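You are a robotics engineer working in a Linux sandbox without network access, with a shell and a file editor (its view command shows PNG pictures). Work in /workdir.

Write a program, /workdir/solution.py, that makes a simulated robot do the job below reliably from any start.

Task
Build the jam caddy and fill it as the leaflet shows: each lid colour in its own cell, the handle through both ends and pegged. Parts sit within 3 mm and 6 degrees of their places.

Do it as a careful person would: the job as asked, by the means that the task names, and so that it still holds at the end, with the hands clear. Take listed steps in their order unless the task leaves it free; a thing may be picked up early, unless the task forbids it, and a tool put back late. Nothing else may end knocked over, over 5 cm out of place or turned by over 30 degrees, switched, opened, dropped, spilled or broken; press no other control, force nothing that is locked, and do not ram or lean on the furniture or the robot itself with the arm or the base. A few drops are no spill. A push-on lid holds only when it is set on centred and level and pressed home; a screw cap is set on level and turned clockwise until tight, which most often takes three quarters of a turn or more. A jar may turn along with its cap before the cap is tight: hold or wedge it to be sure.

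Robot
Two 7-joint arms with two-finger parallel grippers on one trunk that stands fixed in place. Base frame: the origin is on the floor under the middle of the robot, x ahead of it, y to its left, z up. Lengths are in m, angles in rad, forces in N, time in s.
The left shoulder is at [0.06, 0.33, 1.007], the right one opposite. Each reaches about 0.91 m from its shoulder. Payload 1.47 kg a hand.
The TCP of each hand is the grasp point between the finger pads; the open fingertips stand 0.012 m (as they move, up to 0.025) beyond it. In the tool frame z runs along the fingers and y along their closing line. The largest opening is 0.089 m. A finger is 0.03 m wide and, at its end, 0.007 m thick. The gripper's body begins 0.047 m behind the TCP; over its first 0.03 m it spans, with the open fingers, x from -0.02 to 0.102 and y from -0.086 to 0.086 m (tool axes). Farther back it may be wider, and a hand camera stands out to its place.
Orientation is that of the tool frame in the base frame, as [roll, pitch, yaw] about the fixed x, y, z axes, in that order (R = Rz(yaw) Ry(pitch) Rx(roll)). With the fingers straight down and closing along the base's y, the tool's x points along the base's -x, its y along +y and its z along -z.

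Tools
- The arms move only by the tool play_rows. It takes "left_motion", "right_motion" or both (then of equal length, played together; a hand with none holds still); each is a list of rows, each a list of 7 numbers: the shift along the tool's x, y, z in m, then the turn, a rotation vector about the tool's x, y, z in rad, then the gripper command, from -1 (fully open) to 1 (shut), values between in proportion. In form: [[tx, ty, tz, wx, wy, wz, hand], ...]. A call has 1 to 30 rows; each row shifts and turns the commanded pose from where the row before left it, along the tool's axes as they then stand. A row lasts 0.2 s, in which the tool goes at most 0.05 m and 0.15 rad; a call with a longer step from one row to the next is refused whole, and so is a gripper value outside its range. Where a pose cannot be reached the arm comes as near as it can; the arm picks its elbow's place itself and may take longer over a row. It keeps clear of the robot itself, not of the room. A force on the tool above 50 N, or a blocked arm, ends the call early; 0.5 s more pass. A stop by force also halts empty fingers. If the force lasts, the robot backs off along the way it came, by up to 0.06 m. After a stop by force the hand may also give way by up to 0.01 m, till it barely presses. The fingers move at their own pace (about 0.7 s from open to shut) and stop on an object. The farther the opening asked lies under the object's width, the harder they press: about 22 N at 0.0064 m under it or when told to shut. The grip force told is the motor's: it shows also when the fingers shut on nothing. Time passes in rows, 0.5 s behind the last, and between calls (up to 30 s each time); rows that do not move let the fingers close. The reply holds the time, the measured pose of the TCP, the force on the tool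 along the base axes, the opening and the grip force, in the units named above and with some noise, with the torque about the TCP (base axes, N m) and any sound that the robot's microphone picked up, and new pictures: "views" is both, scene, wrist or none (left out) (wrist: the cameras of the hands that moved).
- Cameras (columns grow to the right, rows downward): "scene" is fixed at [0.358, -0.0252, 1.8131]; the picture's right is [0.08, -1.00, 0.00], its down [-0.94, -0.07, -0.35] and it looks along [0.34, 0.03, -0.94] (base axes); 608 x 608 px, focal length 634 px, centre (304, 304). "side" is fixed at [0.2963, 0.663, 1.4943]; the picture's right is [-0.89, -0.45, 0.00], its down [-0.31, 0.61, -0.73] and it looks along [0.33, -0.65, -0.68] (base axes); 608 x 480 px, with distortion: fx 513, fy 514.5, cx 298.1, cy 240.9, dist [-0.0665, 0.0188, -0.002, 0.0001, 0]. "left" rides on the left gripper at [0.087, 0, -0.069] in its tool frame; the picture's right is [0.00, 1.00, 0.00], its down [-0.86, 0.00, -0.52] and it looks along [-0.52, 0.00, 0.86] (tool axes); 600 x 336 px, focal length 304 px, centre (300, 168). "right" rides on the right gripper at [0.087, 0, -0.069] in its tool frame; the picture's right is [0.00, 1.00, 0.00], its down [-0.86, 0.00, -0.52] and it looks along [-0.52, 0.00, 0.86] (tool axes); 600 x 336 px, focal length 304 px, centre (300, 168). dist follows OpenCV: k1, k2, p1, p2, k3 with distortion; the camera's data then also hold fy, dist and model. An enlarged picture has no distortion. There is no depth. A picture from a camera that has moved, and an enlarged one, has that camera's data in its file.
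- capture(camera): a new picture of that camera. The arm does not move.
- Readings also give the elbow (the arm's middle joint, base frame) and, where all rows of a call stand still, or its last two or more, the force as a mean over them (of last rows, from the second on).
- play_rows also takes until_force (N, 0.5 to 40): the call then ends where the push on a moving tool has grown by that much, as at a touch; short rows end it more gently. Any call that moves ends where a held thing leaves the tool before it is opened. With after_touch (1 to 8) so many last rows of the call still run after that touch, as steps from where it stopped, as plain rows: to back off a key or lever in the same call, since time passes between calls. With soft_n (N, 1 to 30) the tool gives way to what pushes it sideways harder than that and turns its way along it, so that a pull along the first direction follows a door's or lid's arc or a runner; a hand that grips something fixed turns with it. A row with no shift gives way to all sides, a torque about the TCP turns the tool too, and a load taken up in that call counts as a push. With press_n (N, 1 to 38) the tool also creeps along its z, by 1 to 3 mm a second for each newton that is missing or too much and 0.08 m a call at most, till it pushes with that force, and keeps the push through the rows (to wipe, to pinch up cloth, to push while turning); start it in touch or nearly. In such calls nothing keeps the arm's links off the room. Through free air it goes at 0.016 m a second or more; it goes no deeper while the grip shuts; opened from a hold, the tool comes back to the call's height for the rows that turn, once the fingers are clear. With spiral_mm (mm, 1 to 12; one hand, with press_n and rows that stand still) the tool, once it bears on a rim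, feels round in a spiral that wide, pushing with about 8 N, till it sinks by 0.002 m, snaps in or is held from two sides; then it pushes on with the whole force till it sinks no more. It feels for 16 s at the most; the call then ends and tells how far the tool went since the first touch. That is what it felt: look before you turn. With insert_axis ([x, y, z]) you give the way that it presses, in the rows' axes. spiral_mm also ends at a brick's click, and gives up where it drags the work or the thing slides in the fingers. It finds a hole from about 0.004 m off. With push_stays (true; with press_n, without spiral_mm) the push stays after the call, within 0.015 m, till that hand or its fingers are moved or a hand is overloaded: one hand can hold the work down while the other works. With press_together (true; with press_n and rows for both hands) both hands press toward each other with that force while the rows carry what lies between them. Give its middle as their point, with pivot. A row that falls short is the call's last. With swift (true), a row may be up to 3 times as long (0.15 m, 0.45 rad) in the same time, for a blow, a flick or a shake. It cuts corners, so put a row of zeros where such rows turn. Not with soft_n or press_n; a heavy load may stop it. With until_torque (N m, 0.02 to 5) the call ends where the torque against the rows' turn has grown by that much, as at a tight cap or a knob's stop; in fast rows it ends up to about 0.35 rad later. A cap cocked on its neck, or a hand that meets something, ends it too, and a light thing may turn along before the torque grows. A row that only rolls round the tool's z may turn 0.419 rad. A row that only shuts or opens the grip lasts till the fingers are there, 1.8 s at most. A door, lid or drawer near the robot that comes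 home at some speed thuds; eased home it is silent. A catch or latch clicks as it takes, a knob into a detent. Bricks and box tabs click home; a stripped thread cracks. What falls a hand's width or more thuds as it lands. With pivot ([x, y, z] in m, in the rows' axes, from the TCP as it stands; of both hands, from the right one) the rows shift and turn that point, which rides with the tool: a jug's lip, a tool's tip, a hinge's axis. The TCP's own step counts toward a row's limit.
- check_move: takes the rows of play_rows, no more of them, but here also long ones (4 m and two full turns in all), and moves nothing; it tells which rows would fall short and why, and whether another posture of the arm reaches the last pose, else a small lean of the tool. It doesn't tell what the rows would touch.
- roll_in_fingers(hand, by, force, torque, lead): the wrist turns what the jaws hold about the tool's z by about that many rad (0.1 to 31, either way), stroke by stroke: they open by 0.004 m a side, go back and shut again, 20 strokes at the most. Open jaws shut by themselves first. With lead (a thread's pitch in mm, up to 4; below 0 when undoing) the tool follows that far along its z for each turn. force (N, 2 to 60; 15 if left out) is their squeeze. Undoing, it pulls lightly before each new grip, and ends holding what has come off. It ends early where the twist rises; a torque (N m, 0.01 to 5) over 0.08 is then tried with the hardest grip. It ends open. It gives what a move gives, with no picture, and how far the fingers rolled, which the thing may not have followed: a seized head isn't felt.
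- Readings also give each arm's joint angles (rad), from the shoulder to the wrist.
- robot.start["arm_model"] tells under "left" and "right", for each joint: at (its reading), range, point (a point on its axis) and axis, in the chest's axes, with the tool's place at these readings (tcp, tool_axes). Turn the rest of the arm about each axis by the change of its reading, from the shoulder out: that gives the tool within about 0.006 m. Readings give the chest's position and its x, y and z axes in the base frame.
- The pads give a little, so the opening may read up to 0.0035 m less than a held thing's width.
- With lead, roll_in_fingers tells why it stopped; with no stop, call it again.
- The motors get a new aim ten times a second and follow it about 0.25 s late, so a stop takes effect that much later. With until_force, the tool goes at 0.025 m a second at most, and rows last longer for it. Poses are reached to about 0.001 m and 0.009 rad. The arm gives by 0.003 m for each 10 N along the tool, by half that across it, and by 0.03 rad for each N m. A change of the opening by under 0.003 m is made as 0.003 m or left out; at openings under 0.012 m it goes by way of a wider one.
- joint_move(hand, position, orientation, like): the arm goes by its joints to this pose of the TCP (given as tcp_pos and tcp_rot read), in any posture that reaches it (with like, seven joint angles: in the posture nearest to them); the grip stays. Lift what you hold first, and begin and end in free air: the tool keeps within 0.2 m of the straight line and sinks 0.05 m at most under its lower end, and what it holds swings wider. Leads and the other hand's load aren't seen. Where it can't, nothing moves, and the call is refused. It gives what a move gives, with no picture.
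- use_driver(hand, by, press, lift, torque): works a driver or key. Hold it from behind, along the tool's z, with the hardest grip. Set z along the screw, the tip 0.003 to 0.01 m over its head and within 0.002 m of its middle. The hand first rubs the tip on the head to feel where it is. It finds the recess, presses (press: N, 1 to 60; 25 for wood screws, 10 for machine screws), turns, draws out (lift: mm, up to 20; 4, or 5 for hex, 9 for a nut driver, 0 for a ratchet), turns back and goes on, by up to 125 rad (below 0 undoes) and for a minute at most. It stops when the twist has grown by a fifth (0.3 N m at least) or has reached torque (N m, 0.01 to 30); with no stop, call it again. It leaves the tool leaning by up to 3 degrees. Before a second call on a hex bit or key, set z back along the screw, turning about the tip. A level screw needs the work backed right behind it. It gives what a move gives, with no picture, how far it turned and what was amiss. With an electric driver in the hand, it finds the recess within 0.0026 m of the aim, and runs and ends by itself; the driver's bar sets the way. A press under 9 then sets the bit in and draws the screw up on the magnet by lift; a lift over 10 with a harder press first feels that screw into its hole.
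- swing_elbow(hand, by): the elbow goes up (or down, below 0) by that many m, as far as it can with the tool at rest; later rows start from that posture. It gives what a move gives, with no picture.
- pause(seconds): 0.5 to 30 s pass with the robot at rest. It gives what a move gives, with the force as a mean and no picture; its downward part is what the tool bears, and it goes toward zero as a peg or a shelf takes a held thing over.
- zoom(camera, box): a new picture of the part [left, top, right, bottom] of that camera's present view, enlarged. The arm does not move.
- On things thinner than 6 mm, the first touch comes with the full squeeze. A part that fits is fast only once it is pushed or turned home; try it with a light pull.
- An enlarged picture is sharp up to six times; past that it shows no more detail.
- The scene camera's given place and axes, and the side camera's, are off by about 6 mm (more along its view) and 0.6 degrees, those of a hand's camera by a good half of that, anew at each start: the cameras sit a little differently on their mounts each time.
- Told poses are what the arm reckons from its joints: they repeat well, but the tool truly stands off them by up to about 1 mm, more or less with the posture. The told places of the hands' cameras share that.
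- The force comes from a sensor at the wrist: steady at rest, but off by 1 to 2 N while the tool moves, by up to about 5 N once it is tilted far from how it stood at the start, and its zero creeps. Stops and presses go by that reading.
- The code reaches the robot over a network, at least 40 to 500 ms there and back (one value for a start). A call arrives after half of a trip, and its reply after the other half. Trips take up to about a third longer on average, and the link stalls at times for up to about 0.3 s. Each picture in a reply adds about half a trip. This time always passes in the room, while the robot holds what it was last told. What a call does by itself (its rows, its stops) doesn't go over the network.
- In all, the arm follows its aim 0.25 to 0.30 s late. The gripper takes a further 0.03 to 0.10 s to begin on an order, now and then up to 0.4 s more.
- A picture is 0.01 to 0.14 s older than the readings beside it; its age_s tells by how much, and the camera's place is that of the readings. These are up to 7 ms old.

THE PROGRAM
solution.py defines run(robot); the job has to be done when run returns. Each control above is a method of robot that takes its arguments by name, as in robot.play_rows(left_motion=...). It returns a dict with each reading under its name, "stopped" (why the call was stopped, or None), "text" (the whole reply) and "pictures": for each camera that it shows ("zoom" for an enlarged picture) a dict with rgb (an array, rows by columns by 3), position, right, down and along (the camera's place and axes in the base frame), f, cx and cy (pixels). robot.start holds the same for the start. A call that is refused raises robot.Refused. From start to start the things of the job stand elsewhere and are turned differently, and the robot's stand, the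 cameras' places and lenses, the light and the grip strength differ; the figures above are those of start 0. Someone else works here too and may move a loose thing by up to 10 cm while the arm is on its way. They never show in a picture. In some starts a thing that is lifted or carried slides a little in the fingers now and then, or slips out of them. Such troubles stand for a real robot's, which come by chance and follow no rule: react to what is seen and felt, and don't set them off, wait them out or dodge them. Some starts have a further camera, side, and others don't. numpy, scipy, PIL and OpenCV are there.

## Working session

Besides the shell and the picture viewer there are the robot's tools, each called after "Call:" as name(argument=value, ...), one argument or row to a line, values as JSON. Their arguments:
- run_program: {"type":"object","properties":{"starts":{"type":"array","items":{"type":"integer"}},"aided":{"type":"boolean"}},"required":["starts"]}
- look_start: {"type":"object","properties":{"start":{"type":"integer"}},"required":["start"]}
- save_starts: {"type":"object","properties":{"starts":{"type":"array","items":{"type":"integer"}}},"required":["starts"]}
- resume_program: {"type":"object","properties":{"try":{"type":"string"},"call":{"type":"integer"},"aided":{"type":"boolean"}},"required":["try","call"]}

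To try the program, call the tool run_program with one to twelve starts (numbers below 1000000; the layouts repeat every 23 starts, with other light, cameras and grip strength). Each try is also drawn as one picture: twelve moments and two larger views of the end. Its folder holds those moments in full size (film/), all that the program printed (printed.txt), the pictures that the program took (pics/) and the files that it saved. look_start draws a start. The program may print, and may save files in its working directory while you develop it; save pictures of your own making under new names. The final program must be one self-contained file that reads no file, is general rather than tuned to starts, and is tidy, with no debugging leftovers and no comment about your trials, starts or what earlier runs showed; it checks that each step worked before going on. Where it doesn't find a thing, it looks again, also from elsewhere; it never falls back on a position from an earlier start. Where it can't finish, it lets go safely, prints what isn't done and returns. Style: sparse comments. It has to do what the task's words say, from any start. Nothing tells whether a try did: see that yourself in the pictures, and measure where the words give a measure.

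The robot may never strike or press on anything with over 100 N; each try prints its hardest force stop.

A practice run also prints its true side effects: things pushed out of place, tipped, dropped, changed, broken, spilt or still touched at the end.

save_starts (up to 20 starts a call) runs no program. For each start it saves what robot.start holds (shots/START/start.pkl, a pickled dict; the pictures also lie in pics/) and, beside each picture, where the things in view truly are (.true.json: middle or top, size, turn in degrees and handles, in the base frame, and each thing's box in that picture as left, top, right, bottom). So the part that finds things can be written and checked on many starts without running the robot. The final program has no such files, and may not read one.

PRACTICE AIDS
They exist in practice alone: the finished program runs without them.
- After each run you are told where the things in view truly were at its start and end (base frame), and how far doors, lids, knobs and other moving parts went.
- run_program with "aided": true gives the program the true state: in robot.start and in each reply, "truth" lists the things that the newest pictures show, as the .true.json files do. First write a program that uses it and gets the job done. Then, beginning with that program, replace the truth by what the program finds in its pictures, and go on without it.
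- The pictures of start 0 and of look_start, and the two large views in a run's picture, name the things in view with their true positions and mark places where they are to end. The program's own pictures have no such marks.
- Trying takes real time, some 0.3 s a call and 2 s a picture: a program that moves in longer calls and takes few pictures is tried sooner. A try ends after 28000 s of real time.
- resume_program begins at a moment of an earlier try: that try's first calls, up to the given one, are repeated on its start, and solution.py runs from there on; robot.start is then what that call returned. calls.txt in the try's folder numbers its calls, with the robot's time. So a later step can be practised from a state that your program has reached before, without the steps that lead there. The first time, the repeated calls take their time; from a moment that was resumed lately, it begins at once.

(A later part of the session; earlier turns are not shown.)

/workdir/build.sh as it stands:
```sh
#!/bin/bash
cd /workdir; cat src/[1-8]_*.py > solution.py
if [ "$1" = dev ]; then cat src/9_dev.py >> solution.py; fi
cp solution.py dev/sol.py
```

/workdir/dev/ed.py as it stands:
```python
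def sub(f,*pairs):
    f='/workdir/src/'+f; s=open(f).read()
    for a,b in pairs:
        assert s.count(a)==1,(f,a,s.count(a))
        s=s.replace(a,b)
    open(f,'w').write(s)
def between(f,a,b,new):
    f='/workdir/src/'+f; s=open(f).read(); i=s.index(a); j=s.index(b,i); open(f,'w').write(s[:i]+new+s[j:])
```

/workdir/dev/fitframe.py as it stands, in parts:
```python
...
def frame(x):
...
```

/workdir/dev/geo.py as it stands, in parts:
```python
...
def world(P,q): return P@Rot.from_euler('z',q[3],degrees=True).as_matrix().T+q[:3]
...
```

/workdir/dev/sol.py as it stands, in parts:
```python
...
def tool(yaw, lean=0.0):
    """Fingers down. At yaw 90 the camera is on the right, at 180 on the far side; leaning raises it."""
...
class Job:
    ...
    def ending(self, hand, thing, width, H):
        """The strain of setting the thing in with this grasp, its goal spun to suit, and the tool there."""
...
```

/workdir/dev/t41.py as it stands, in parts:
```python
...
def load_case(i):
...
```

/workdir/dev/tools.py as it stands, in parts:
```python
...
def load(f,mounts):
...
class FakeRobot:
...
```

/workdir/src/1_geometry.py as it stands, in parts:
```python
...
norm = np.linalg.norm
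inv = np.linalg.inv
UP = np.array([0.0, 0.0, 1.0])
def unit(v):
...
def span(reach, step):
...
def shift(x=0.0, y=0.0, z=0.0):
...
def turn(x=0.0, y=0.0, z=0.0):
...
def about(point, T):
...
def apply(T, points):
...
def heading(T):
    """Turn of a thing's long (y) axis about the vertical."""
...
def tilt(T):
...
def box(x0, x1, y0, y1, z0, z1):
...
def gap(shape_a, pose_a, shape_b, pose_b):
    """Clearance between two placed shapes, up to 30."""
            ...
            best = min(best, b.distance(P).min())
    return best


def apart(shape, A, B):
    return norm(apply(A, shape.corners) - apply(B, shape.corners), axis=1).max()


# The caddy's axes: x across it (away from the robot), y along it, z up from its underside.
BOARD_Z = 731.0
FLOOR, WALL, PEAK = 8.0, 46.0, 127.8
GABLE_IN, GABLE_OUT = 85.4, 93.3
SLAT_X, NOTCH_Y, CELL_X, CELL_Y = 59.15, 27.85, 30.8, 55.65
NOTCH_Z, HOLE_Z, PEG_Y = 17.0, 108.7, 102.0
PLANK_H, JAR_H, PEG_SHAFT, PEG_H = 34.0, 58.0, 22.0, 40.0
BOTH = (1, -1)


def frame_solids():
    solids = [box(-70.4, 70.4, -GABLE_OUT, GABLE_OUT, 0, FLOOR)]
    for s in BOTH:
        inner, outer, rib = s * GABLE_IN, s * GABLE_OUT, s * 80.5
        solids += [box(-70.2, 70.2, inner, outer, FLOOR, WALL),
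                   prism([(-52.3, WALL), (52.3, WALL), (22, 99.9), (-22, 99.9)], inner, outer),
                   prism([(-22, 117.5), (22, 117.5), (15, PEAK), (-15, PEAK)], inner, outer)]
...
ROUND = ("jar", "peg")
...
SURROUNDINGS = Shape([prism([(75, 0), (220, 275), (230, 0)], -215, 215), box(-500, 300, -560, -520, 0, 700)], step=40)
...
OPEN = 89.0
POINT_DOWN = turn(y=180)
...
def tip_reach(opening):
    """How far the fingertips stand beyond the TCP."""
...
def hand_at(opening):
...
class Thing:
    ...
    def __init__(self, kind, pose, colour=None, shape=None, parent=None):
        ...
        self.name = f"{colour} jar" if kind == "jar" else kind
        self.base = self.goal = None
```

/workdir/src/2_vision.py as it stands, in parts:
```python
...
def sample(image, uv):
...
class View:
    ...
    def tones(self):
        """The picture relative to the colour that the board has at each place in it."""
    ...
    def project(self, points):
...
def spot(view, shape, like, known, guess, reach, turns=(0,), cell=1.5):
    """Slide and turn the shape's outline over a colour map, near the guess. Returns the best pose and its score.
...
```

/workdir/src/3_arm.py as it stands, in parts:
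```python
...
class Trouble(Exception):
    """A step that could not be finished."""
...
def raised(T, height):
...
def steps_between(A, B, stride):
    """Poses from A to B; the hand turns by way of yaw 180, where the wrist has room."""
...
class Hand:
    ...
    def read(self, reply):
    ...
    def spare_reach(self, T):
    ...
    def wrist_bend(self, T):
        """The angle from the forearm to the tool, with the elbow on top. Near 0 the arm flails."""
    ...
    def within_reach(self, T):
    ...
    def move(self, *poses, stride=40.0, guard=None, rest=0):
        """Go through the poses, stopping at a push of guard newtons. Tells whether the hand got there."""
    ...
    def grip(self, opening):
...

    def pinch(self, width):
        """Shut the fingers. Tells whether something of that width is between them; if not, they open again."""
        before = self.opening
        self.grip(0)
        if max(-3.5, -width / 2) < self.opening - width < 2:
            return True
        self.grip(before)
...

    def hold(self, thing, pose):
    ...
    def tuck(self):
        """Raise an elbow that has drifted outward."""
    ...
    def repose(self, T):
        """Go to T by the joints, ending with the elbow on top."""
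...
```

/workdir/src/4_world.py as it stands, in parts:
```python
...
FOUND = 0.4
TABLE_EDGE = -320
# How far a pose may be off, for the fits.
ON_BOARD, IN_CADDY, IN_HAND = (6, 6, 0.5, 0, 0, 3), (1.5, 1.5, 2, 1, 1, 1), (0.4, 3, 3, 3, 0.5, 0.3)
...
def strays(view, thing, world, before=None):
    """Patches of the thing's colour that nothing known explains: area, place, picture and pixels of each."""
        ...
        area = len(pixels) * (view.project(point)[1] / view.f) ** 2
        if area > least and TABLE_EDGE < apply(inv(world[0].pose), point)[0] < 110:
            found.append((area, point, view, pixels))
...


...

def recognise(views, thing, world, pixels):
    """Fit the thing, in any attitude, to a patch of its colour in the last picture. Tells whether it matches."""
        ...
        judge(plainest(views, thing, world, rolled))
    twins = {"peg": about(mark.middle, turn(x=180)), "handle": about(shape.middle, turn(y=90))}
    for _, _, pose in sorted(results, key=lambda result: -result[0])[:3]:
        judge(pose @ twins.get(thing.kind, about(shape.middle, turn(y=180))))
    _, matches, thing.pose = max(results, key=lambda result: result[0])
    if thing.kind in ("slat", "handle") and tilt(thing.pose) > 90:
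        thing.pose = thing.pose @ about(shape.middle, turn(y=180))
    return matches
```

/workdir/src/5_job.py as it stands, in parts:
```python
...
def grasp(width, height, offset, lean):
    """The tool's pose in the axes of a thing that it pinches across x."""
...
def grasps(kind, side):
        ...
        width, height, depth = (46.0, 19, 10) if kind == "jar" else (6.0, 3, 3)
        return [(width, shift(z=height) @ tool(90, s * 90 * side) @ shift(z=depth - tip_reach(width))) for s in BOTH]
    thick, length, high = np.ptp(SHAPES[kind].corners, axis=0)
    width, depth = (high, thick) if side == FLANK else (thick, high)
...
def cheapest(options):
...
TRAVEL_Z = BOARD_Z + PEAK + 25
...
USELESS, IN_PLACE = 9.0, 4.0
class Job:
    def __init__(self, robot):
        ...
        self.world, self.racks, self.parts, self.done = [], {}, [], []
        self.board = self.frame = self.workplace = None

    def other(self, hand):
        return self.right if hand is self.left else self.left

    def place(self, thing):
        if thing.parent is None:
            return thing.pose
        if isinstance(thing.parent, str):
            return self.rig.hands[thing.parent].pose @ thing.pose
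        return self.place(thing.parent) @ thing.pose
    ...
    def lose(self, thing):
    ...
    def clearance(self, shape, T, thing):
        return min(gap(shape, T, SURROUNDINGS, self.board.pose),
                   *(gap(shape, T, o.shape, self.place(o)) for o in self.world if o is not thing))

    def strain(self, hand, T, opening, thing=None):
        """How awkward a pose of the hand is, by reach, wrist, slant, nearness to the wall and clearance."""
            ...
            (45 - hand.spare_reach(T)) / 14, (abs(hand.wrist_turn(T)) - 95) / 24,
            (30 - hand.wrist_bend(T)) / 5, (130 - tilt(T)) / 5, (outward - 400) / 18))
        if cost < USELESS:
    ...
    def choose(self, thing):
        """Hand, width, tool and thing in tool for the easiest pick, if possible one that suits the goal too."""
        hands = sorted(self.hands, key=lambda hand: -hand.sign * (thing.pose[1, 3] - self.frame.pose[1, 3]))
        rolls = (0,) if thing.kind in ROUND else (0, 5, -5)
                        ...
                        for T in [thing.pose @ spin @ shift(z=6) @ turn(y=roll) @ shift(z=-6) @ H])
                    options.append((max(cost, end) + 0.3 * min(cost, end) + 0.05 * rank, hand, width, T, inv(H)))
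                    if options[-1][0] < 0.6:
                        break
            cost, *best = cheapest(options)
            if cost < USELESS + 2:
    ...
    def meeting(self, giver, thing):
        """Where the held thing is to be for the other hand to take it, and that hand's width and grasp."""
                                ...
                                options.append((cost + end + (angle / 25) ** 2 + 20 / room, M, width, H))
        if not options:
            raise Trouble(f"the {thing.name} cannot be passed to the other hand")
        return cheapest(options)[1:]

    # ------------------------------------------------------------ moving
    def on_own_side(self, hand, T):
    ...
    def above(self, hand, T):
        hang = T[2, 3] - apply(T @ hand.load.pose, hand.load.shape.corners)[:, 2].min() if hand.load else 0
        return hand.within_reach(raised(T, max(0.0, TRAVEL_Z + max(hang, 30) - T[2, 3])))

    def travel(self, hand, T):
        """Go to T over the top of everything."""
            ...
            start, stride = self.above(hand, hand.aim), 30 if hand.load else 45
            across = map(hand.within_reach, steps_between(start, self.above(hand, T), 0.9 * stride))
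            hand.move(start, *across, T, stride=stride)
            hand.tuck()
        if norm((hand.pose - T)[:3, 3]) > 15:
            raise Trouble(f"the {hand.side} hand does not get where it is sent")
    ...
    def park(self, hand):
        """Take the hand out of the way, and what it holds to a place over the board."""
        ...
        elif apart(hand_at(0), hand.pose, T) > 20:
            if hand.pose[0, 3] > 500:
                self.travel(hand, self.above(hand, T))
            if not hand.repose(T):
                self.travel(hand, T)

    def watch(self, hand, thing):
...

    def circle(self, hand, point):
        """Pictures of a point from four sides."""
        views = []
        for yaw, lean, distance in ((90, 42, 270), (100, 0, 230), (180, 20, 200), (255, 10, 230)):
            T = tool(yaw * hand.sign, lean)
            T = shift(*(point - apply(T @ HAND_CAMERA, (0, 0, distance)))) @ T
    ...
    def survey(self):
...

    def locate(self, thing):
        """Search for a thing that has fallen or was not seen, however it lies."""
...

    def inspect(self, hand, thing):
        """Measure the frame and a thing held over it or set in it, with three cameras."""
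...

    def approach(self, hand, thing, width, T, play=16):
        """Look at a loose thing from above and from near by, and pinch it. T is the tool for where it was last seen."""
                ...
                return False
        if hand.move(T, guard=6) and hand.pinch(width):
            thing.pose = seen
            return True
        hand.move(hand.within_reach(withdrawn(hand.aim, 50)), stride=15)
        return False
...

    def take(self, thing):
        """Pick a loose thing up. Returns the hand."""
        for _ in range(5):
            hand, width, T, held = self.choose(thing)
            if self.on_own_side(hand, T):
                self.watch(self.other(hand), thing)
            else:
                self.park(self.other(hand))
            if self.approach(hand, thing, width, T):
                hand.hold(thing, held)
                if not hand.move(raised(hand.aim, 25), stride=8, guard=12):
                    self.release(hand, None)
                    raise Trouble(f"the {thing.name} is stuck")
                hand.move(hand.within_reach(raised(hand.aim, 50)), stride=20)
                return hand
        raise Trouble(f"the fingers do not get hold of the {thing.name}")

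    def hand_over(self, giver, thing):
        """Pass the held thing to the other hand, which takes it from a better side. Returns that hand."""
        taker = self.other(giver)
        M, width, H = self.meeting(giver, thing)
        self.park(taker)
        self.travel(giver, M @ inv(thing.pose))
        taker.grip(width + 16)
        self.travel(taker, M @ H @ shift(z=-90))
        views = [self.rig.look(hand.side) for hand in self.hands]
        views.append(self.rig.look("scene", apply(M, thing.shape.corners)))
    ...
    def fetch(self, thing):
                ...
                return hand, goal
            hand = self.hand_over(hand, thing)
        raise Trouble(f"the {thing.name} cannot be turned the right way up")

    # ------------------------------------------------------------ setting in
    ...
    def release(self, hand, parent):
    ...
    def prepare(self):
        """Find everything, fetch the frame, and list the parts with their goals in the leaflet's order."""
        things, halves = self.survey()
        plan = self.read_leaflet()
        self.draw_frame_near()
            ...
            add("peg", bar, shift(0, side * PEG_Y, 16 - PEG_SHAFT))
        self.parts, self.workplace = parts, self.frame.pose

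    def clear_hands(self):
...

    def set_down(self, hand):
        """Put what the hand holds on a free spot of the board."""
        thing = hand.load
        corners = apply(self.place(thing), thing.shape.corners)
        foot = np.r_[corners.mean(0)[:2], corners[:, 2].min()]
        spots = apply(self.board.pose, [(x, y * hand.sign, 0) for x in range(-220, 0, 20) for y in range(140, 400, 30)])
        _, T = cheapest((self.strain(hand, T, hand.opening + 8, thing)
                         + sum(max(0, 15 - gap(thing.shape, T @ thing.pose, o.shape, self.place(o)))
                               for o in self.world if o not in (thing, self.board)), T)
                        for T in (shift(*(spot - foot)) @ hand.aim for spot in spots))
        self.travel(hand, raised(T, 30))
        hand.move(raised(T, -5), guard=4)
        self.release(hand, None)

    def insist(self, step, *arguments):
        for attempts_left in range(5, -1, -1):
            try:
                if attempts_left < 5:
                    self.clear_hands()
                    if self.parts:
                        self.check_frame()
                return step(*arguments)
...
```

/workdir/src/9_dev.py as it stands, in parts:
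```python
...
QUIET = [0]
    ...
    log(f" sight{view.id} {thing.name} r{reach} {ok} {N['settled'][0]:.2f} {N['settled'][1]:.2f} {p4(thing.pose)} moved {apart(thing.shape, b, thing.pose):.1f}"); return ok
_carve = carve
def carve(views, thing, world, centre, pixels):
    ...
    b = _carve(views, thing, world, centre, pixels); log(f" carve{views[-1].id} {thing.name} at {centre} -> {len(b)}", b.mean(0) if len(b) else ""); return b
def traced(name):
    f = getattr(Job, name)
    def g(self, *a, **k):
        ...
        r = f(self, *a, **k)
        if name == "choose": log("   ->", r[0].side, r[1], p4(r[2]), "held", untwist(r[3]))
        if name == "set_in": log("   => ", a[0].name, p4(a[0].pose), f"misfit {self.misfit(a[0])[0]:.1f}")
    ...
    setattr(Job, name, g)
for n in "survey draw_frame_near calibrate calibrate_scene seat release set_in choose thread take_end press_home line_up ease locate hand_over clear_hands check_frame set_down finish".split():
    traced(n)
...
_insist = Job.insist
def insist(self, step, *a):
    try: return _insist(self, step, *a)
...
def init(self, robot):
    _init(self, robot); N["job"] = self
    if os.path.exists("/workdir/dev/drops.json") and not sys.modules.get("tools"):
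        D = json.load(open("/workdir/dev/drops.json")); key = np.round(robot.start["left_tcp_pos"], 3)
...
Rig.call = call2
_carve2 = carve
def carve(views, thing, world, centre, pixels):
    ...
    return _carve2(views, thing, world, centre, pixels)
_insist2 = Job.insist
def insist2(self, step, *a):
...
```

```bash
cd /workdir && cat > /tmp/e.py <<'E'
import sys; sys.path.insert(0,'/workdir/dev')
from ed import *
sub('4_world.py',('def recognise(views','''def neck(views, pose):
    """How plainly the pale neck of a lying jar shows between lid and jam."""
    crest = 23 * unit(pose[2, :3] * (1, 1, 0)) + np.outer((37, 51, 42, 44, 46), UP)
    lines = np.array([apply(pose @ turn(z=a), crest) for a in span(40, 20)])
    pale = np.vstack([sample(view.tones.min(2), view.project(lines)[0]) for view in views])
    return np.median(pale[:, 2:].max(1) - pale[:, :2].max(1))


def recognise(views'''),
('''    twins = {"peg": about(mark.middle, turn(x=180)), "handle": about(shape.middle, turn(y=90))}
''','''    flip = about(shape.middle, turn(y=180))
    twins = {"peg": about(mark.middle, turn(x=180)), "handle": about(shape.middle, turn(y=90))}
'''),
('twins.get(thing.kind, about(shape.middle, turn(y=180))))','twins.get(thing.kind, flip))'),
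('''    _, matches, thing.pose = max(results, key=lambda result: result[0])
    if thing.kind in ("slat", "handle") and tilt(thing.pose) > 90:
        thing.pose = thing.pose @ about(shape.middle, turn(y=180))
    return matches
''','''    _, matches, pose = max(results, key=lambda result: result[0])
    if thing.kind == "jar" and 45 < tilt(pose) < 135:
        pose = max(pose, pose @ flip, key=lambda T: neck(views, T))
    elif thing.kind in ("jar", "slat", "handle"):
        pose = min(pose, pose @ flip, key=tilt)
    clear = apply(pose, shape.corners)[:, 2].min() - BOARD_Z
    thing.pose = raised(pose, -clear if -4 < clear < 5.5 else 0)
    return matches
'''),
('''        if area > least and TABLE_EDGE < apply(inv(world[0].pose), point)[0] < 110:''','''        if area > least and TABLE_EDGE < apply(inv(world[0].pose), point)[0] < LEAFLET_FOOT:'''),
('TABLE_EDGE = -320\n','TABLE_EDGE, LEAFLET_FOOT = -320, 110\n'))
sub('3_arm.py',('''    def pinch(self, width):
        """Shut the fingers. Tells whether something of that width is between them; if not, they open again."""
        before = self.opening
        self.grip(0)
        if max(-3.5, -width / 2) < self.opening - width < 2:
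''','''    def pinch(self, width, loosely=False):
        """Shut the fingers. Tells whether something of that width is between them; if not, they open again."""
        before = self.opening
        self.grip(0)
        least, most = (2.5, width + 6) if loosely else (max(width - 3.5, width / 2), width + 2)
        if least < self.opening < most:
'''))
sub('1_geometry.py',('        self.base = self.goal = None\n','        self.base = self.goal = None\n        self.misses = 0\n'))
sub('5_job.py',
('self.board = self.frame = self.workplace = None\n','self.board = self.frame = self.workplace = None\n        self.earlier = 3 * [None]\n'),
('''            (30 - hand.wrist_bend(T)) / 5, (130 - tilt(T)) / 5, (outward - 400) / 18))''',
 '''            (abs(heading(T) % 360 - 180) - 140) / 8, (30 - hand.wrist_bend(T)) / 5, (134 - tilt(T)) / 3.5,
            (outward - 400) / 18))'''),
('''        """Hand, width, tool and thing in tool for the easiest pick, if possible one that suits the goal too."""
''','''        """Hand, width, tool and thing in tool for the easiest pick, if possible one that suits the goal too."""
'''),
('''                return best
        raise Trouble(f"there is no way to take the {thing.name}")
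''','''                return best
        return None

    def choose_anyhow(self, thing):
        """Hand, width, tool and thing in tool for a pinch from above, however askew the thing lies."""
        x, y, _ = thing.pose[:3, 2 if thing.kind in ROUND else 1]
        axes = shift(*apply(thing.pose, thing.shape.middle)) @ turn(z=np.degrees(np.arctan2(-x, y)))
        options, P = [], apply(inv(axes) @ thing.pose, thing.shape.skin)
        for offset in span(P[:, 1].max() + 4, 8):
            near = P[np.abs(P[:, 1] - offset) < 15]
            low, high = near[:, 2].min(), near[:, 2].max()
            for height in np.arange(low + 1, (low + high) / 2, 5):
                across = near[near[:, 2] > height, 0]
                width, centre = np.ptp(across), axes @ shift((across.min() + across.max()) / 2, offset)
                for hand, spin, lean in itertools.product(self.hands, (0, 180), (0, 20, -20)):
                    T = centre @ turn(z=spin) @ grasp(width, height, 0, lean)
                    cost = self.strain(hand, T, width + 12) + abs(offset) / 30 + (height - low) / 5
                    options.append((cost, hand, width, T, inv(T) @ thing.pose))
        cost, *best = cheapest(options)
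        if cost > USELESS + 6:
            raise Trouble(f"there is no way to take the {thing.name}")
        return best
'''),
('''        if not options:
            raise Trouble(f"the {thing.name} cannot be passed to the other hand")
        return cheapest(options)[1:]
''','''        return cheapest(options)[1:]
'''),
('''        hang = T[2, 3] - apply(T @ hand.load.pose, hand.load.shape.corners)[:, 2].min() if hand.load else 0
        return hand.within_reach(raised(T, max(0.0, TRAVEL_Z + max(hang, 30) - T[2, 3])))
''','''        body = [hand_at(0).corners, hand_at(OPEN).corners]
        if hand.load:
            body.append(apply(hand.load.pose, hand.load.shape.corners))
        return hand.within_reach(raised(T, max(0.0, TRAVEL_Z - apply(T, np.vstack(body))[:, 2].min())))
'''),
('''            across = map(hand.within_reach, steps_between(start, self.above(hand, T), 0.9 * stride))
            hand.move(start, *across, T, stride=stride)
            hand.tuck()
''','''            across = [self.above(hand, S) for S in steps_between(start, self.above(hand, T), 0.9 * stride)]
            if tilt(T) > 148 or across[-1][2, 3] < T[2, 3] + 5:
                hand.move(start, *across, T, stride=stride)
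            elif hand.move(start, *across, stride=stride):
                hand.move(T, guard=8)
            hand.tuck()
'''),
('''            if hand.pose[0, 3] > 500:
                self.travel(hand, self.above(hand, T))
            if not hand.repose(T):
''','''            if hand.pose[0, 3] > 500 and abs(hand.joints[6]) < 2.3:
                self.travel(hand, self.above(hand, T))
            elif hand.pose[0, 3] > 500:
                hand.move(raised(hand.aim, max(0.0, 980 - hand.aim[2, 3])), guard=10)
                hand.repose(raised(T, 130))
            if not hand.repose(T):
'''),
('''    def circle(self, hand, point):
        """Pictures of a point from four sides."""
        views = []
        for yaw, lean, distance in ((90, 42, 270), (100, 0, 230), (180, 20, 200), (255, 10, 230)):
''','''    def thirds(self):
        """Overlapping pictures of the table, with both hands out of them."""
        for hand in self.hands:
            self.park(hand)
        return [self.rig.look("scene", apply(self.board.pose, box(-280, 80, y - 260, y + 260, 0, 40)))
                for y in span(260, 260)]

    def circle(self, hand, point, sides=4):
        """Pictures of a point from several sides."""
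        views = []
        for yaw, lean, distance in ((90, 42, 270), (100, 0, 230), (180, 20, 200), (255, 10, 230))[:sides]:
'''),
('''        if hand.move(T, guard=6) and hand.pinch(width):
            thing.pose = seen
''','''        hand.move(T, guard=6)
        if norm((hand.pose - T)[:3, 3]) < 3.5 and hand.pinch(width, loosely):
            thing.pose = seen
'''),
('def approach(self, hand, thing, width, T, play=16):','def approach(self, hand, thing, width, T, play, loosely=False):'),
('''        things, halves = self.survey()
''','''        for mount in self.rig.mounts.values():
            mount.pose = np.eye(4)
        things, halves = self.survey()
'''),
('''        self.parts, self.workplace = parts, self.frame.pose
''','''        self.earlier = self.thirds()
        self.parts, self.workplace = parts, self.frame.pose
'''))
between('5_job.py','    def locate(self','    def inspect(','''    def lookouts(self, last):
        """Pictures to search, each with an earlier one if there is any: the scene camera's, then the hands'."""
        yield zip(self.thirds(), self.earlier)
        points = apply(self.board.pose, [(-110, y, 0) for y in (-330, -140, 140, 330)])
        for point in sorted(points, key=lambda point: norm(point - last)):
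            hand = self.nearest_hand(point)
            views = self.circle(hand, point, 2)
            self.park(hand)
            yield [(view, None) for view in views]

    def locate(self, thing):
        """Search for a thing that has fallen or was not seen, however it lies."""
        last, tried = thing.pose, []
        for pictures in self.lookouts(last[:3, 3]):
            found = [stray for view, before in pictures for stray in strays(view, thing, self.world, before)]
            for _, point, view, pixels in sorted(found, key=lambda stray: -stray[0])[:4]:
                if all(norm(point - other) > 30 for other in tried):
                    tried.append(point)
                    hand = self.nearest_hand(point)
                    views = self.circle(hand, point) + [view]
                    self.park(hand)
                    if recognise(views, thing, self.world, pixels):
                        return self.world.append(thing)
        thing.pose = last
        raise Trouble(f"the {thing.name} is not to be found")

''')
between('5_job.py','    def take(self','    def hand_over(','''    def take(self, thing):
        """Pick a loose thing up; one that lies awkwardly is first moved to a free spot. Returns the hand."""
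        for _ in range(3):
            choice = self.choose(thing) if thing.misses < 4 else None
            hand, width, T, held = choice or self.choose_anyhow(thing)
            if self.on_own_side(hand, T):
                self.watch(self.other(hand), thing)
            else:
                self.park(self.other(hand))
            if self.approach(hand, thing, width, T, 16 if choice else 12, loosely=not choice):
                hand.hold(thing, held)
                if not hand.move(raised(hand.aim, 25), stride=8, guard=12):
                    self.release(hand, None)
                    break
                hand.move(hand.within_reach(raised(hand.aim, 50)), stride=20)
                thing.misses = 0
                if choice:
                    return hand
                self.set_down(hand)
                self.locate(thing)
            else:
                thing.misses += 1
        self.lose(thing)
        raise Trouble(f"the fingers do not get hold of the {thing.name}")

''')
sub('5_job.py',
('''    def hand_over(self, giver, thing):
        """Pass the held thing to the other hand, which takes it from a better side. Returns that hand."""
        taker = self.other(giver)
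        M, width, H = self.meeting(giver, thing)
''','''    def hand_over(self, giver, thing, M, width, H):
        """Pass the held thing to the other hand, which takes it from a better side. Returns that hand."""
        taker = self.other(giver)
'''),
('''            hand = self.hand_over(hand, thing)
        raise Trouble(f"the {thing.name} cannot be turned the right way up")
''','''            meeting = self.meeting(hand, thing)
            if not meeting:
                break
            hand = self.hand_over(hand, thing, *meeting)
        self.set_down(hand)
        raise Trouble(f"the {thing.name} is not the right way up")
'''),
('''    def place(self, thing):
        if thing.parent is None:
            return thing.pose
        if isinstance(thing.parent, str):
            return self.rig''','''    def nearest_hand(self, point):
        return self.left if point[1] > self.frame.pose[1, 3] else self.right

    def place(self, thing):
        if thing.parent is None:
            return thing.pose
        if isinstance(thing.parent, str):
            return self.rig'''))
between('5_job.py','    def set_down(self','    def insist(','''    def set_down(self, hand):
        """Put what the hand holds on a free spot of the board, where it is left to settle as it will."""
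        thing, options = hand.load, []
        corners = apply(self.place(thing), thing.shape.corners)
        from_foot = shift(*-corners.mean(0)[:2], -corners[:, 2].min()) @ hand.pose
        others = [(o.shape, self.place(o)) for o in self.world if o not in (thing, self.board)]
        for x, y, yaw in itertools.product(range(-220, 0, 20), range(-420, 421, 20), (90, 135, 180, 225, 270)):
            T = self.board.pose @ shift(x, y) @ turn(z=yaw - heading(from_foot)) @ from_foot
            placed = T @ thing.pose
            if hand.spare_reach(T) > 30 and apply(inv(self.board.pose) @ placed, thing.shape.corners)[:, 0].min() > -245:
                crowding = sum(30 - gap(thing.shape, placed, *other) for other in others)
                options.append((crowding / 4 + abs(y - 200 * hand.sign) / 200, T))
        _, T = cheapest((cost + self.strain(hand, raised(T, 5), hand.opening + 8, thing), T)
                        for cost, T in sorted(options, key=lambda option: option[0])[:150])
        self.park(self.other(hand))
        self.travel(hand, raised(T, 40))
        hand.move(raised(T, -25), guard=4)
        self.release(hand, None)
        self.lose(thing)

''')
s=open('/workdir/src/9_dev.py').read()
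i=s.index('_carve = carve'); j=s.index('def traced(')
s=s[:i]+'''_recognise = recognise
def recognise(views, thing, world, pixels):
    key = {"red": "strawb", "orange": "apricot", "purple": "plum", "green": "goose", "blue": "blueb", "yellow": "lemon"}.get(thing.colour, thing.kind)
    T = N.get("truth") or []
    log("  truth", [(t.get("centre"), t.get("yaw"), t.get("tilt"), t.get("foot_top_z")) for t in (T.get("things", T) if isinstance(T, dict) else T) if key in t["name"]])
    n = max(v.id for v in views); dump(f"carve{n:03d}", views, world + [thing], used=[len(world)], pixels=pixels)
    QUIET[0] += 1
    try: ok = _recognise(views, thing, world, pixels)
    finally: QUIET[0] -= 1
    log(f" carve{n} {thing.name} {views[-1].camera} {len(pixels)}px -> {ok} middle {apply(thing.pose, thing.shape.middle).round()} h{heading(thing.pose):.0f} t{tilt(thing.pose):.0f}"); return ok
'''+s[j:]
i=s.index('_carve2 = carve'); j=s.index('_insist2 =')
s=s[:i]+s[j:]
s=s.replace('if name == "choose": log(','if name.startswith("choose") and r: log(').replace('set_in choose thread','set_in choose choose_anyhow thread')
open('/workdir/src/9_dev.py','w').write(s)
E
python3 /tmp/e.py && ./build.sh && cd dev && OMP_NUM_THREADS=1 OPENBLAS_NUM_THREADS=1 python3 t42.py 4 5 31 32 0 17 25 && python3 sim.py
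```

```text
4 orange j True sh0.70 ti0.77 err[-0.  0.  0.] h12 t1/0 gap0 11s
5 red jar True sh0.63 ti0.71 err[-0. -1.  0.] h3 t91/90 gap0 12s
31 red jar True sh0.56 ti0.75 err[-0. -2.  0.] h-2 t91/90 gap0 12s
32 red jar True sh0.60 ti0.73 err[ 0. -0.  0.] h7 t91/90 gap-1 12s
0 slat True sh0.66 ti0.96 err[1. 2. 1.] h-0 t1/0 gap-0 8s
17 handle True sh0.72 ti0.96 err[-0.  2.  5.] h-0 t3/0 gap4 9s
25 long div True sh0.58 ti0.84 err[ 1. -1.  1.] h-0 t1/0 gap-0 8s
746 -77 3 7 slat:l y93>90 l25 c2.7/1.1 g30 b41 | slat:l y93>90 l20 c2.0/0.0 g30 b41 | long:l y93>90 l15 c1.9/0.0 g30 b41 | shor:l y93>180 l15 c0.7/0.0 g30 b47 | shor:l y93>180 l20 c1.4/1.0 g30 b47 | jar:r y108>105 l10 c0.0/0.0 g30 b39 | jar:r y243>240 l10 c0.0/0.0 g30 b39 | jar:r y213>255 l10 c0.0/0.0 g30 b40 | jar:r y243>240 l0 c0.0/2.9 g30 b39 | jar:r y273>285 l20 c0.0/0.8 g30 b39 | jar:r y108>285 l20 c0.0/0.8 g30 b40 | hand:r y93>270 l10 c1.8/0.5 g30 b39 | peg:l y93>90 l20 c0.0/0.0 g30 b41 | peg:l y108>135 l20 c0.0/0.2 g30 b54
746 61 -3 4 slat:l y87>90 l15 c2.1/0.0 g30 b39 | slat:l y87>90 l15 c2.1/0.0 g30 b39 | long:l y87>90 l15 c2.0/0.0 g30 b39 | shor:l y267>180 l15 c2.5/0.5 g30 b40 | shor:l y87>180 l15 c3.6/2.2 g30 b40 | jar:r y117>105 l10 c0.0/0.5 g30 b41 | jar:r y237>240 l10 c0.0/0.0 g30 b41 | jar:r y132>255 l10 c0.0/0.0 g30 b47 | jar:r y237>240 l0 c0.0/3.4 g30 b41 | jar:r y282>285 l20 c0.1/1.9 g30 b41 | jar:r y132>240 l20 c0.0/6.2 g30 b47 | hand:r y267>270 l0 c2.3/0.2 g30 b41 | peg:l y87>90 l20 c0.0/0.0 g30 b39 | peg:l y117>225 l20 c0.0/0.1 g30 b45
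713 -77 -3 8 slat:l y87>90 l20 c2.0/0.0 g30 b40 | slat:l y87>90 l20 c2.0/0.0 g30 b40 | long:l y87>90 l15 c1.9/0.0 g30 b40 | shor:l y267>180 l15 c0.8/0.0 g30 b46 | shor:l y87>180 l15 c2.0/0.0 g30 b46 | jar:r y102>105 l10 c0.0/0.1 g30 b38 | jar:r y207>240 l10 c0.0/0.0 g30 b38 | jar:r y252>255 l10 c0.0/0.0 g30 b39 | jar:r y237>240 l0 c0.0/2.9 g30 b38 | jar:r y267>285 l20 c0.0/0.8 g30 b38 | jar:r y267>285 l20 c0.0/0.8 g30 b39 | hand:r y87>270 l10 c0.1/0.5 g30 b38 | peg:l y87>90 l20 c0.0/0.0 g30 b40 | peg:l y117>180 l20 c0.0/0.0 g30 b54
713 61 3 6 slat:l y93>90 l20 c2.1/0.0 g30 b38 | slat:l y93>90 l20 c2.0/0.0 g30 b38 | long:l y93>90 l15 c1.9/0.0 g30 b38 | shor:l y273>180 l15 c0.5/1.0 g30 b40 | shor:l y93>180 l15 c0.5/3.2 g30 b40 | jar:r y108>105 l10 c0.0/0.5 g30 b40 | jar:r y243>240 l10 c0.0/0.0 g30 b40 | jar:r y258>255 l10 c0.0/0.0 g30 b46 | jar:r y243>240 l0 c0.0/2.9 g30 b40 | jar:r y138>285 l20 c0.0/0.8 g30 b40 | jar:r y273>285 l20 c0.0/1.0 g30 b46 | hand:r y273>270 l0 c3.0/0.3 g30 b40 | peg:l y93>90 l20 c0.0/0.0 g30 b38 | peg:l y108>225 l20 c0.0/0.1 g30 b45
```

```bash
cd /workdir/dev && cat > t47.py <<'E'
from t41 import *
from multiprocessing import Pool
def setup(i):
    V,t,W,ref,p,tr=load_case(i); t.pose=pickle.load(open(f'/tmp/pose{i}.pkl','rb'))
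    job=Job(FakeRobot(0)); job.world=W+[t]; job.board=W[0]; job.frame=f=[o for o in W if o.kind=='frame'][0]; t.base=f
    t.goal={'slat':shift(-SLAT_X,0,8),'long divider':shift(z=8),'handle':shift(z=HOLE_Z-8),'peg':shift(0,PEG_Y,HOLE_Z-14)}.get(t.kind)
    if t.kind=='jar':
        t.goal=[g for g in [shift((2*r-1)*CELL_X,(c-1)*CELL_Y,8) for r in (0,1) for c in range(3)] if all(o.parent is None or o.kind!='jar' or norm((o.pose-g)[:3,3])>20 for o in W)][0]
    for h in job.hands: h.pose=h.aim=shift(400,150*h.sign,850)@tool(180-90*h.sign)
    return job,t
def d(T): return f'({T[0,3]:.0f},{T[1,3]:.0f},{T[2,3]:.0f} h{heading(T)%360:.0f} t{tilt(T):.0f})'
def one(i):
    job,t=setup(i); t0=time.time(); out=f'{i} {t.name[:6]} t{tilt(t.pose):.0f}: '
    c=job.choose(t)
    if not c:
        try: h,w,T,held=job.choose_anyhow(t)
        except Trouble as e: return out+'NO WAY'
        out+=f'ANY {h.side[0]} w{w:.0f} {d(T)} c{job.strain(h,T,w+12):.1f}'
        h.pose=h.aim=T; h.opening=w; h.hold(t,held); job.park=lambda h:0; job.release=lambda *a:0; job.lose=lambda *a:0; h.move=lambda *a,**k:0; L=[]; job.travel=lambda h,T:L.append(T)
        job.set_down(h); return out+f' -> {d(L[0])} {time.time()-t0:.0f}s'
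    h,w,T,held=c; out+=f'{h.side[0]} w{w:.0f} {d(T)} c{job.strain(h,T,w+16,t):.1f}'; h.opening=w; h.hold(t,held)
    for _ in range(4):
        cost,_,_=job.ending(h,t,w,inv(t.pose))
        if cost<USELESS+5: out+=f' end{cost:.1f}'; break
        m=job.meeting(h,t)
        if not m: out+=' NO MEETING'; break
        M,w,H=m; out+=f' > w{w:.0f} t{tilt(M@inv(t.pose)):.0f}/{tilt(M@H):.0f}'; h.load=None; h=job.other(h); h.opening=w; h.hold(t,inv(H))
    return out+f' {time.time()-t0:.0f}s'
if __name__=='__main__':
  with Pool(2) as P:
    for r in P.imap(one,list(map(int,sys.argv[1:])) or range(len(C))): print(r,flush=True)
E
OMP_NUM_THREADS=1 OPENBLAS_NUM_THREADS=1 python3 t47.py
```

```text
0 slat t1: l w7 (577,318,775 h93 t165) c1.2 end0.0 0s
1 slat t1: l w7 (618,262,778 h92 t155) c0.0 end0.1 0s
2 long d t88: l w34 (736,62,759 h109 t170) c5.1 > w12 t134/134 end0.0 1s
3 purple t0: r w45 (579,-97,808 h119 t170) c0.0 end0.1 0s
4 orange t1: r w45 (597,-428,800 h200 t171) c0.0 end0.0 0s
5 red ja t91: r w46 (694,-255,767 h147 t174) c0.0 > w45 t135/135 end0.0 6s
6 purple t1: r w45 (671,-228,800 h104 t169) c0.0 end0.2 0s
7 handle t3: r w16 (779,-210,763 h98 t168) c4.3 end0.5 0s
8 peg t72: l w14 (600,160,785 h231 t136) c0.0 end0.0 1s
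9 peg t87: l w6 (624,-10,766 h301 t163) c9.4 > w14 t134/134 end0.1 6s
10 handle t89: r w16 (715,-245,761 h122 t170) c1.7 > w16 t133/133 > w16 t160/160 end0.2 1s
11 peg t88: r w6 (599,119,755 h59 t155) c9.5 > w14 t134/134 end0.0 7s
12 peg t90: ANY l w6 (583,-48,774 h176 t160) c9.2 -> (721,98,804 h271 t160) 4s
13 handle t3: r w16 (725,-295,763 h140 t160) c1.1 end0.2 0s
14 peg t1: l w14 (637,44,899 h89 t159) c0.0 end0.0 0s
15 peg t92: ANY l w13 (784,143,766 h164 t160) c0.0 -> (727,79,806 h183 t160) 3s
16 peg t7: l w14 (660,98,787 h94 t161) c0.0 end0.0 0s
17 handle t3: r w16 (745,-326,773 h263 t178) c0.0 end0.3 0s
18 peg t88: ANY l w14 (579,154,763 h267 t160) c1.1 -> (703,201,806 h271 t160) 4s
19 peg t89: l w6 (696,177,758 h248 t164) c10.2 > w14 t135/135 end0.0 6s
20 slat t89: l w34 (714,86,767 h187 t170) c0.0 > w7 t134/134 end0.0 0s
21 slat t1: l w7 (615,368,774 h91 t160) c2.5 end0.0 0s
22 long d t116: NO WAY
23 slat t41: ANY l w24 (587,195,762 h135 t180) c0.4 -> (696,133,802 h134 t180) 5s
24 slat t45: l w7 (549,-14,783 h83 t123) c10.2 end0.0 0s
25 long d t1: l w12 (684,202,775 h102 t166) c0.0 end0.0 0s
26 slat t0: l w7 (601,241,776 h87 t160) c0.6 end0.0 0s
27 slat t86: l w34 (570,146,765 h256 t171) c0.0 > w7 t137/137 end0.0 0s
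28 long d t7: r w12 (606,-68,781 h299 t163) c0.0 end0.0 0s
29 yellow t2: r w45 (588,-271,799 h107 t172) c0.0 end0.1 0s
30 purple t2: r w45 (671,-276,799 h111 t172) c0.0 end0.1 0s
31 red ja t91: l w46 (578,-220,767 h18 t164) c9.1 > w45 t135/135 end0.0 6s
32 red ja t91: ANY l w46 (518,-198,759 h199 t160) c0.0 -> (743,73,799 h132 t160) 7s
33 yellow t3: r w45 (592,-269,799 h242 t167) c0.0 end0.0 0s
```

```bash
cd /workdir && cat > /tmp/e.py <<'E'
import sys; sys.path.insert(0,'/workdir/dev')
from ed import *
sub('5_job.py',
('''        return [(width, shift(z=height) @ tool(90, s * 90 * side) @ shift(z=depth - tip_reach(width))) for s in BOTH]
''','''        return [(width, shift(z=height) @ tool(90, s * 90 * side + lean) @ shift(z=depth - tip_reach(width)))
                for lean in (0, 12, -12) for s in BOTH]
'''),
('''        return min(gap(shape, T, SURROUNDINGS, self.board.pose),
                   *(gap(shape, T, o.shape, self.place(o)) for o in self.world if o is not thing))
''','''        """The room round a shape at T. The board's height is well known, so it may come closer."""
        return min(gap(shape, T, SURROUNDINGS, self.board.pose),
                   *(gap(shape, T, o.shape, self.place(o)) + 3 * (o is self.board) for o in self.world if o is not thing))
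'''),
('''                    options.append((max(cost, end) + 0.3 * min(cost, end) + 0.05 * rank, hand, width, T, inv(H)))
                    if options[-1][0] < 0.6:
                        break
''','''                    if cost < USELESS - 1:
                        options.append((max(cost, end) + 0.3 * min(cost, end) + 0.05 * rank, hand, width, T, inv(H)))
                    if cheapest(options)[0] < 0.6:
                        break
'''),
('''                options.append((crowding / 4 + abs(y - 200 * hand.sign) / 200, T))''',
'''                stretch = max(0, 50 - hand.spare_reach(shift(*T[:3, 3]) @ POINT_DOWN))
                options.append((crowding / 4 + stretch / 10 + abs(y - 200 * hand.sign) / 200, T))'''))
E
python3 /tmp/e.py && ./build.sh && cd dev && OMP_NUM_THREADS=1 OPENBLAS_NUM_THREADS=1 python3 t47.py 2 5 9 11 12 15 18 19 22 23 24 31 32; python3 - <<'E'
from t47 import *
job,t=setup(22); L=[]; st=job.strain
def s(h,T,o,th=None):
    c=st(h,T,o,th); L.append((c,d(T),o,sorted((round(gap(hand_at(o),T,x.shape,job.place(x)),1),x.name) for x in job.world)[:2] if c<60 else '')); return c
job.strain=s
try: job.choose_anyhow(t)
except Trouble: pass
for l in sorted(L,key=lambda l:l[0])[:5]: print(l)
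E
```

```text
2 long d t88: l w34 (736,62,759 h109 t170) c5.1 > w12 t134/134 end0.0 1s
5 red ja t91: r w46 (694,-255,767 h147 t174) c0.0 > w45 t135/135 end0.0 7s
9 peg t87: ANY l w14 (602,16,769 h300 t160) c9.1 -> (613,389,801 h134 t160) 6s
11 peg t88: ANY l w14 (629,151,764 h240 t160) c0.0 -> (597,386,806 h181 t160) 5s
12 peg t90: ANY l w6 (583,-48,774 h176 t160) c9.2 -> (565,386,804 h181 t160) 4s
15 peg t92: l w6 (803,135,760 h164 t164) c7.1 > w14 t136/136 end0.0 5s
18 peg t88: ANY l w6 (580,170,761 h267 t160) c0.3 -> (702,217,804 h271 t160) 4s
19 peg t89: ANY l w14 (681,156,756 h248 t180) c0.8 -> (720,167,797 h226 t180) 4s
22 long d t116: NO WAY
23 slat t41: ANY l w26 (586,194,757 h135 t180) c0.0 -> (695,132,797 h134 t180) 5s
24 slat t45: r w7 (550,-33,793 h266 t147) c4.0 > w34 t135/135 > w7 t135/135 end0.0 1s
31 red ja t91: ANY r w46 (539,-237,775 h199 t180) c3.3 -> (643,-266,815 h177 t180) 7s
32 red ja t91: ANY l w46 (525,-195,759 h199 t160) c0.0 -> (680,328,799 h267 t160) 7s
(np.float64(13.586846388214108), '(700,355,769 h270 t160)', np.float64(46.74794909169944), [(np.float64(-0.9), 'short divider'), (np.float64(3.0), 'holder')])
(np.float64(13.619678291975271), '(700,355,769 h90 t160)', np.float64(46.74794909169944), [(np.float64(-0.9), 'short divider'), (np.float64(3.0), 'holder')])
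(np.float64(14.152292591539352), '(700,355,760 h90 t180)', np.float64(47.71829819804249), [(np.float64(-1.0), 'short divider'), (np.float64(2.1), 'holder')])
(np.float64(14.152292591539386), '(700,355,760 h270 t180)', np.float64(47.71829819804249), [(np.float64(-1.0), 'short divider'), (np.float64(2.1), 'holder')])
(np.float64(16.46803051258493), '(700,363,760 h90 t180)', np.float64(47.71829819804249), [(np.float64(-1.5), 'short divider'), (np.float64(2.0), 'holder')])
```

```bash
cd /workdir && cat > /tmp/e.py <<'E'
import sys; sys.path.insert(0,'/workdir/dev')
from ed import *
sub('5_job.py',
('''                for hand, spin, lean in itertools.product(self.hands, (0, 180), (0, 20, -20)):
                    T = centre @ turn(z=spin) @ grasp(width, height, 0, lean)
                    cost = self.strain(hand, T, width + 12) + abs(offset) / 30 + (height - low) / 5
''','''                for hand, aside, spin, lean in itertools.product(self.hands, span(4, 4), (0, 180), (0, 20, -20)):
                    T = centre @ shift(aside) @ turn(z=spin) @ grasp(width, height, 0, lean)
                    cost = self.strain(hand, T, width + 12) + abs(offset) / 30 + (height - low) / 5
'''))
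E
python3 /tmp/e.py && ./build.sh && cd dev && OMP_NUM_THREADS=1 OPENBLAS_NUM_THREADS=1 python3 t47.py 22 23; cd ..; python3 dev/mkdrops.py '15:2@3,3@4,4@8/0-1,5-13' '24:2@6,3@2,4@12/0-1,5-13' '25:2@9,3@7,4@5/0-1,5-13' '26:0@4,1@7,2@4,3@10/4-13' '27:5@4,6@7,7@9,8@3/0-4,9-13' '28:5@8,6@5,7@12,8@6/0-4,9-13' '29:11@4,12@4,13@8/0-10' '30:11@8,12@2,13@6/0-10' '31:11@6,12@9,13@3/0-10' '33:12@5,13@11/0-10'; ./build.sh dev; python3 -m pyflakes solution.py 2>/dev/null | head
```

```text
22 long d t116: ANY l w36 (696,363,764 h270 t160) c8.9 -> (610,465,805 h181 t160) 8s
23 slat t41: ANY l w26 (586,194,757 h135 t180) c0.0 -> (695,132,797 h134 t180) 9s
40 40
```

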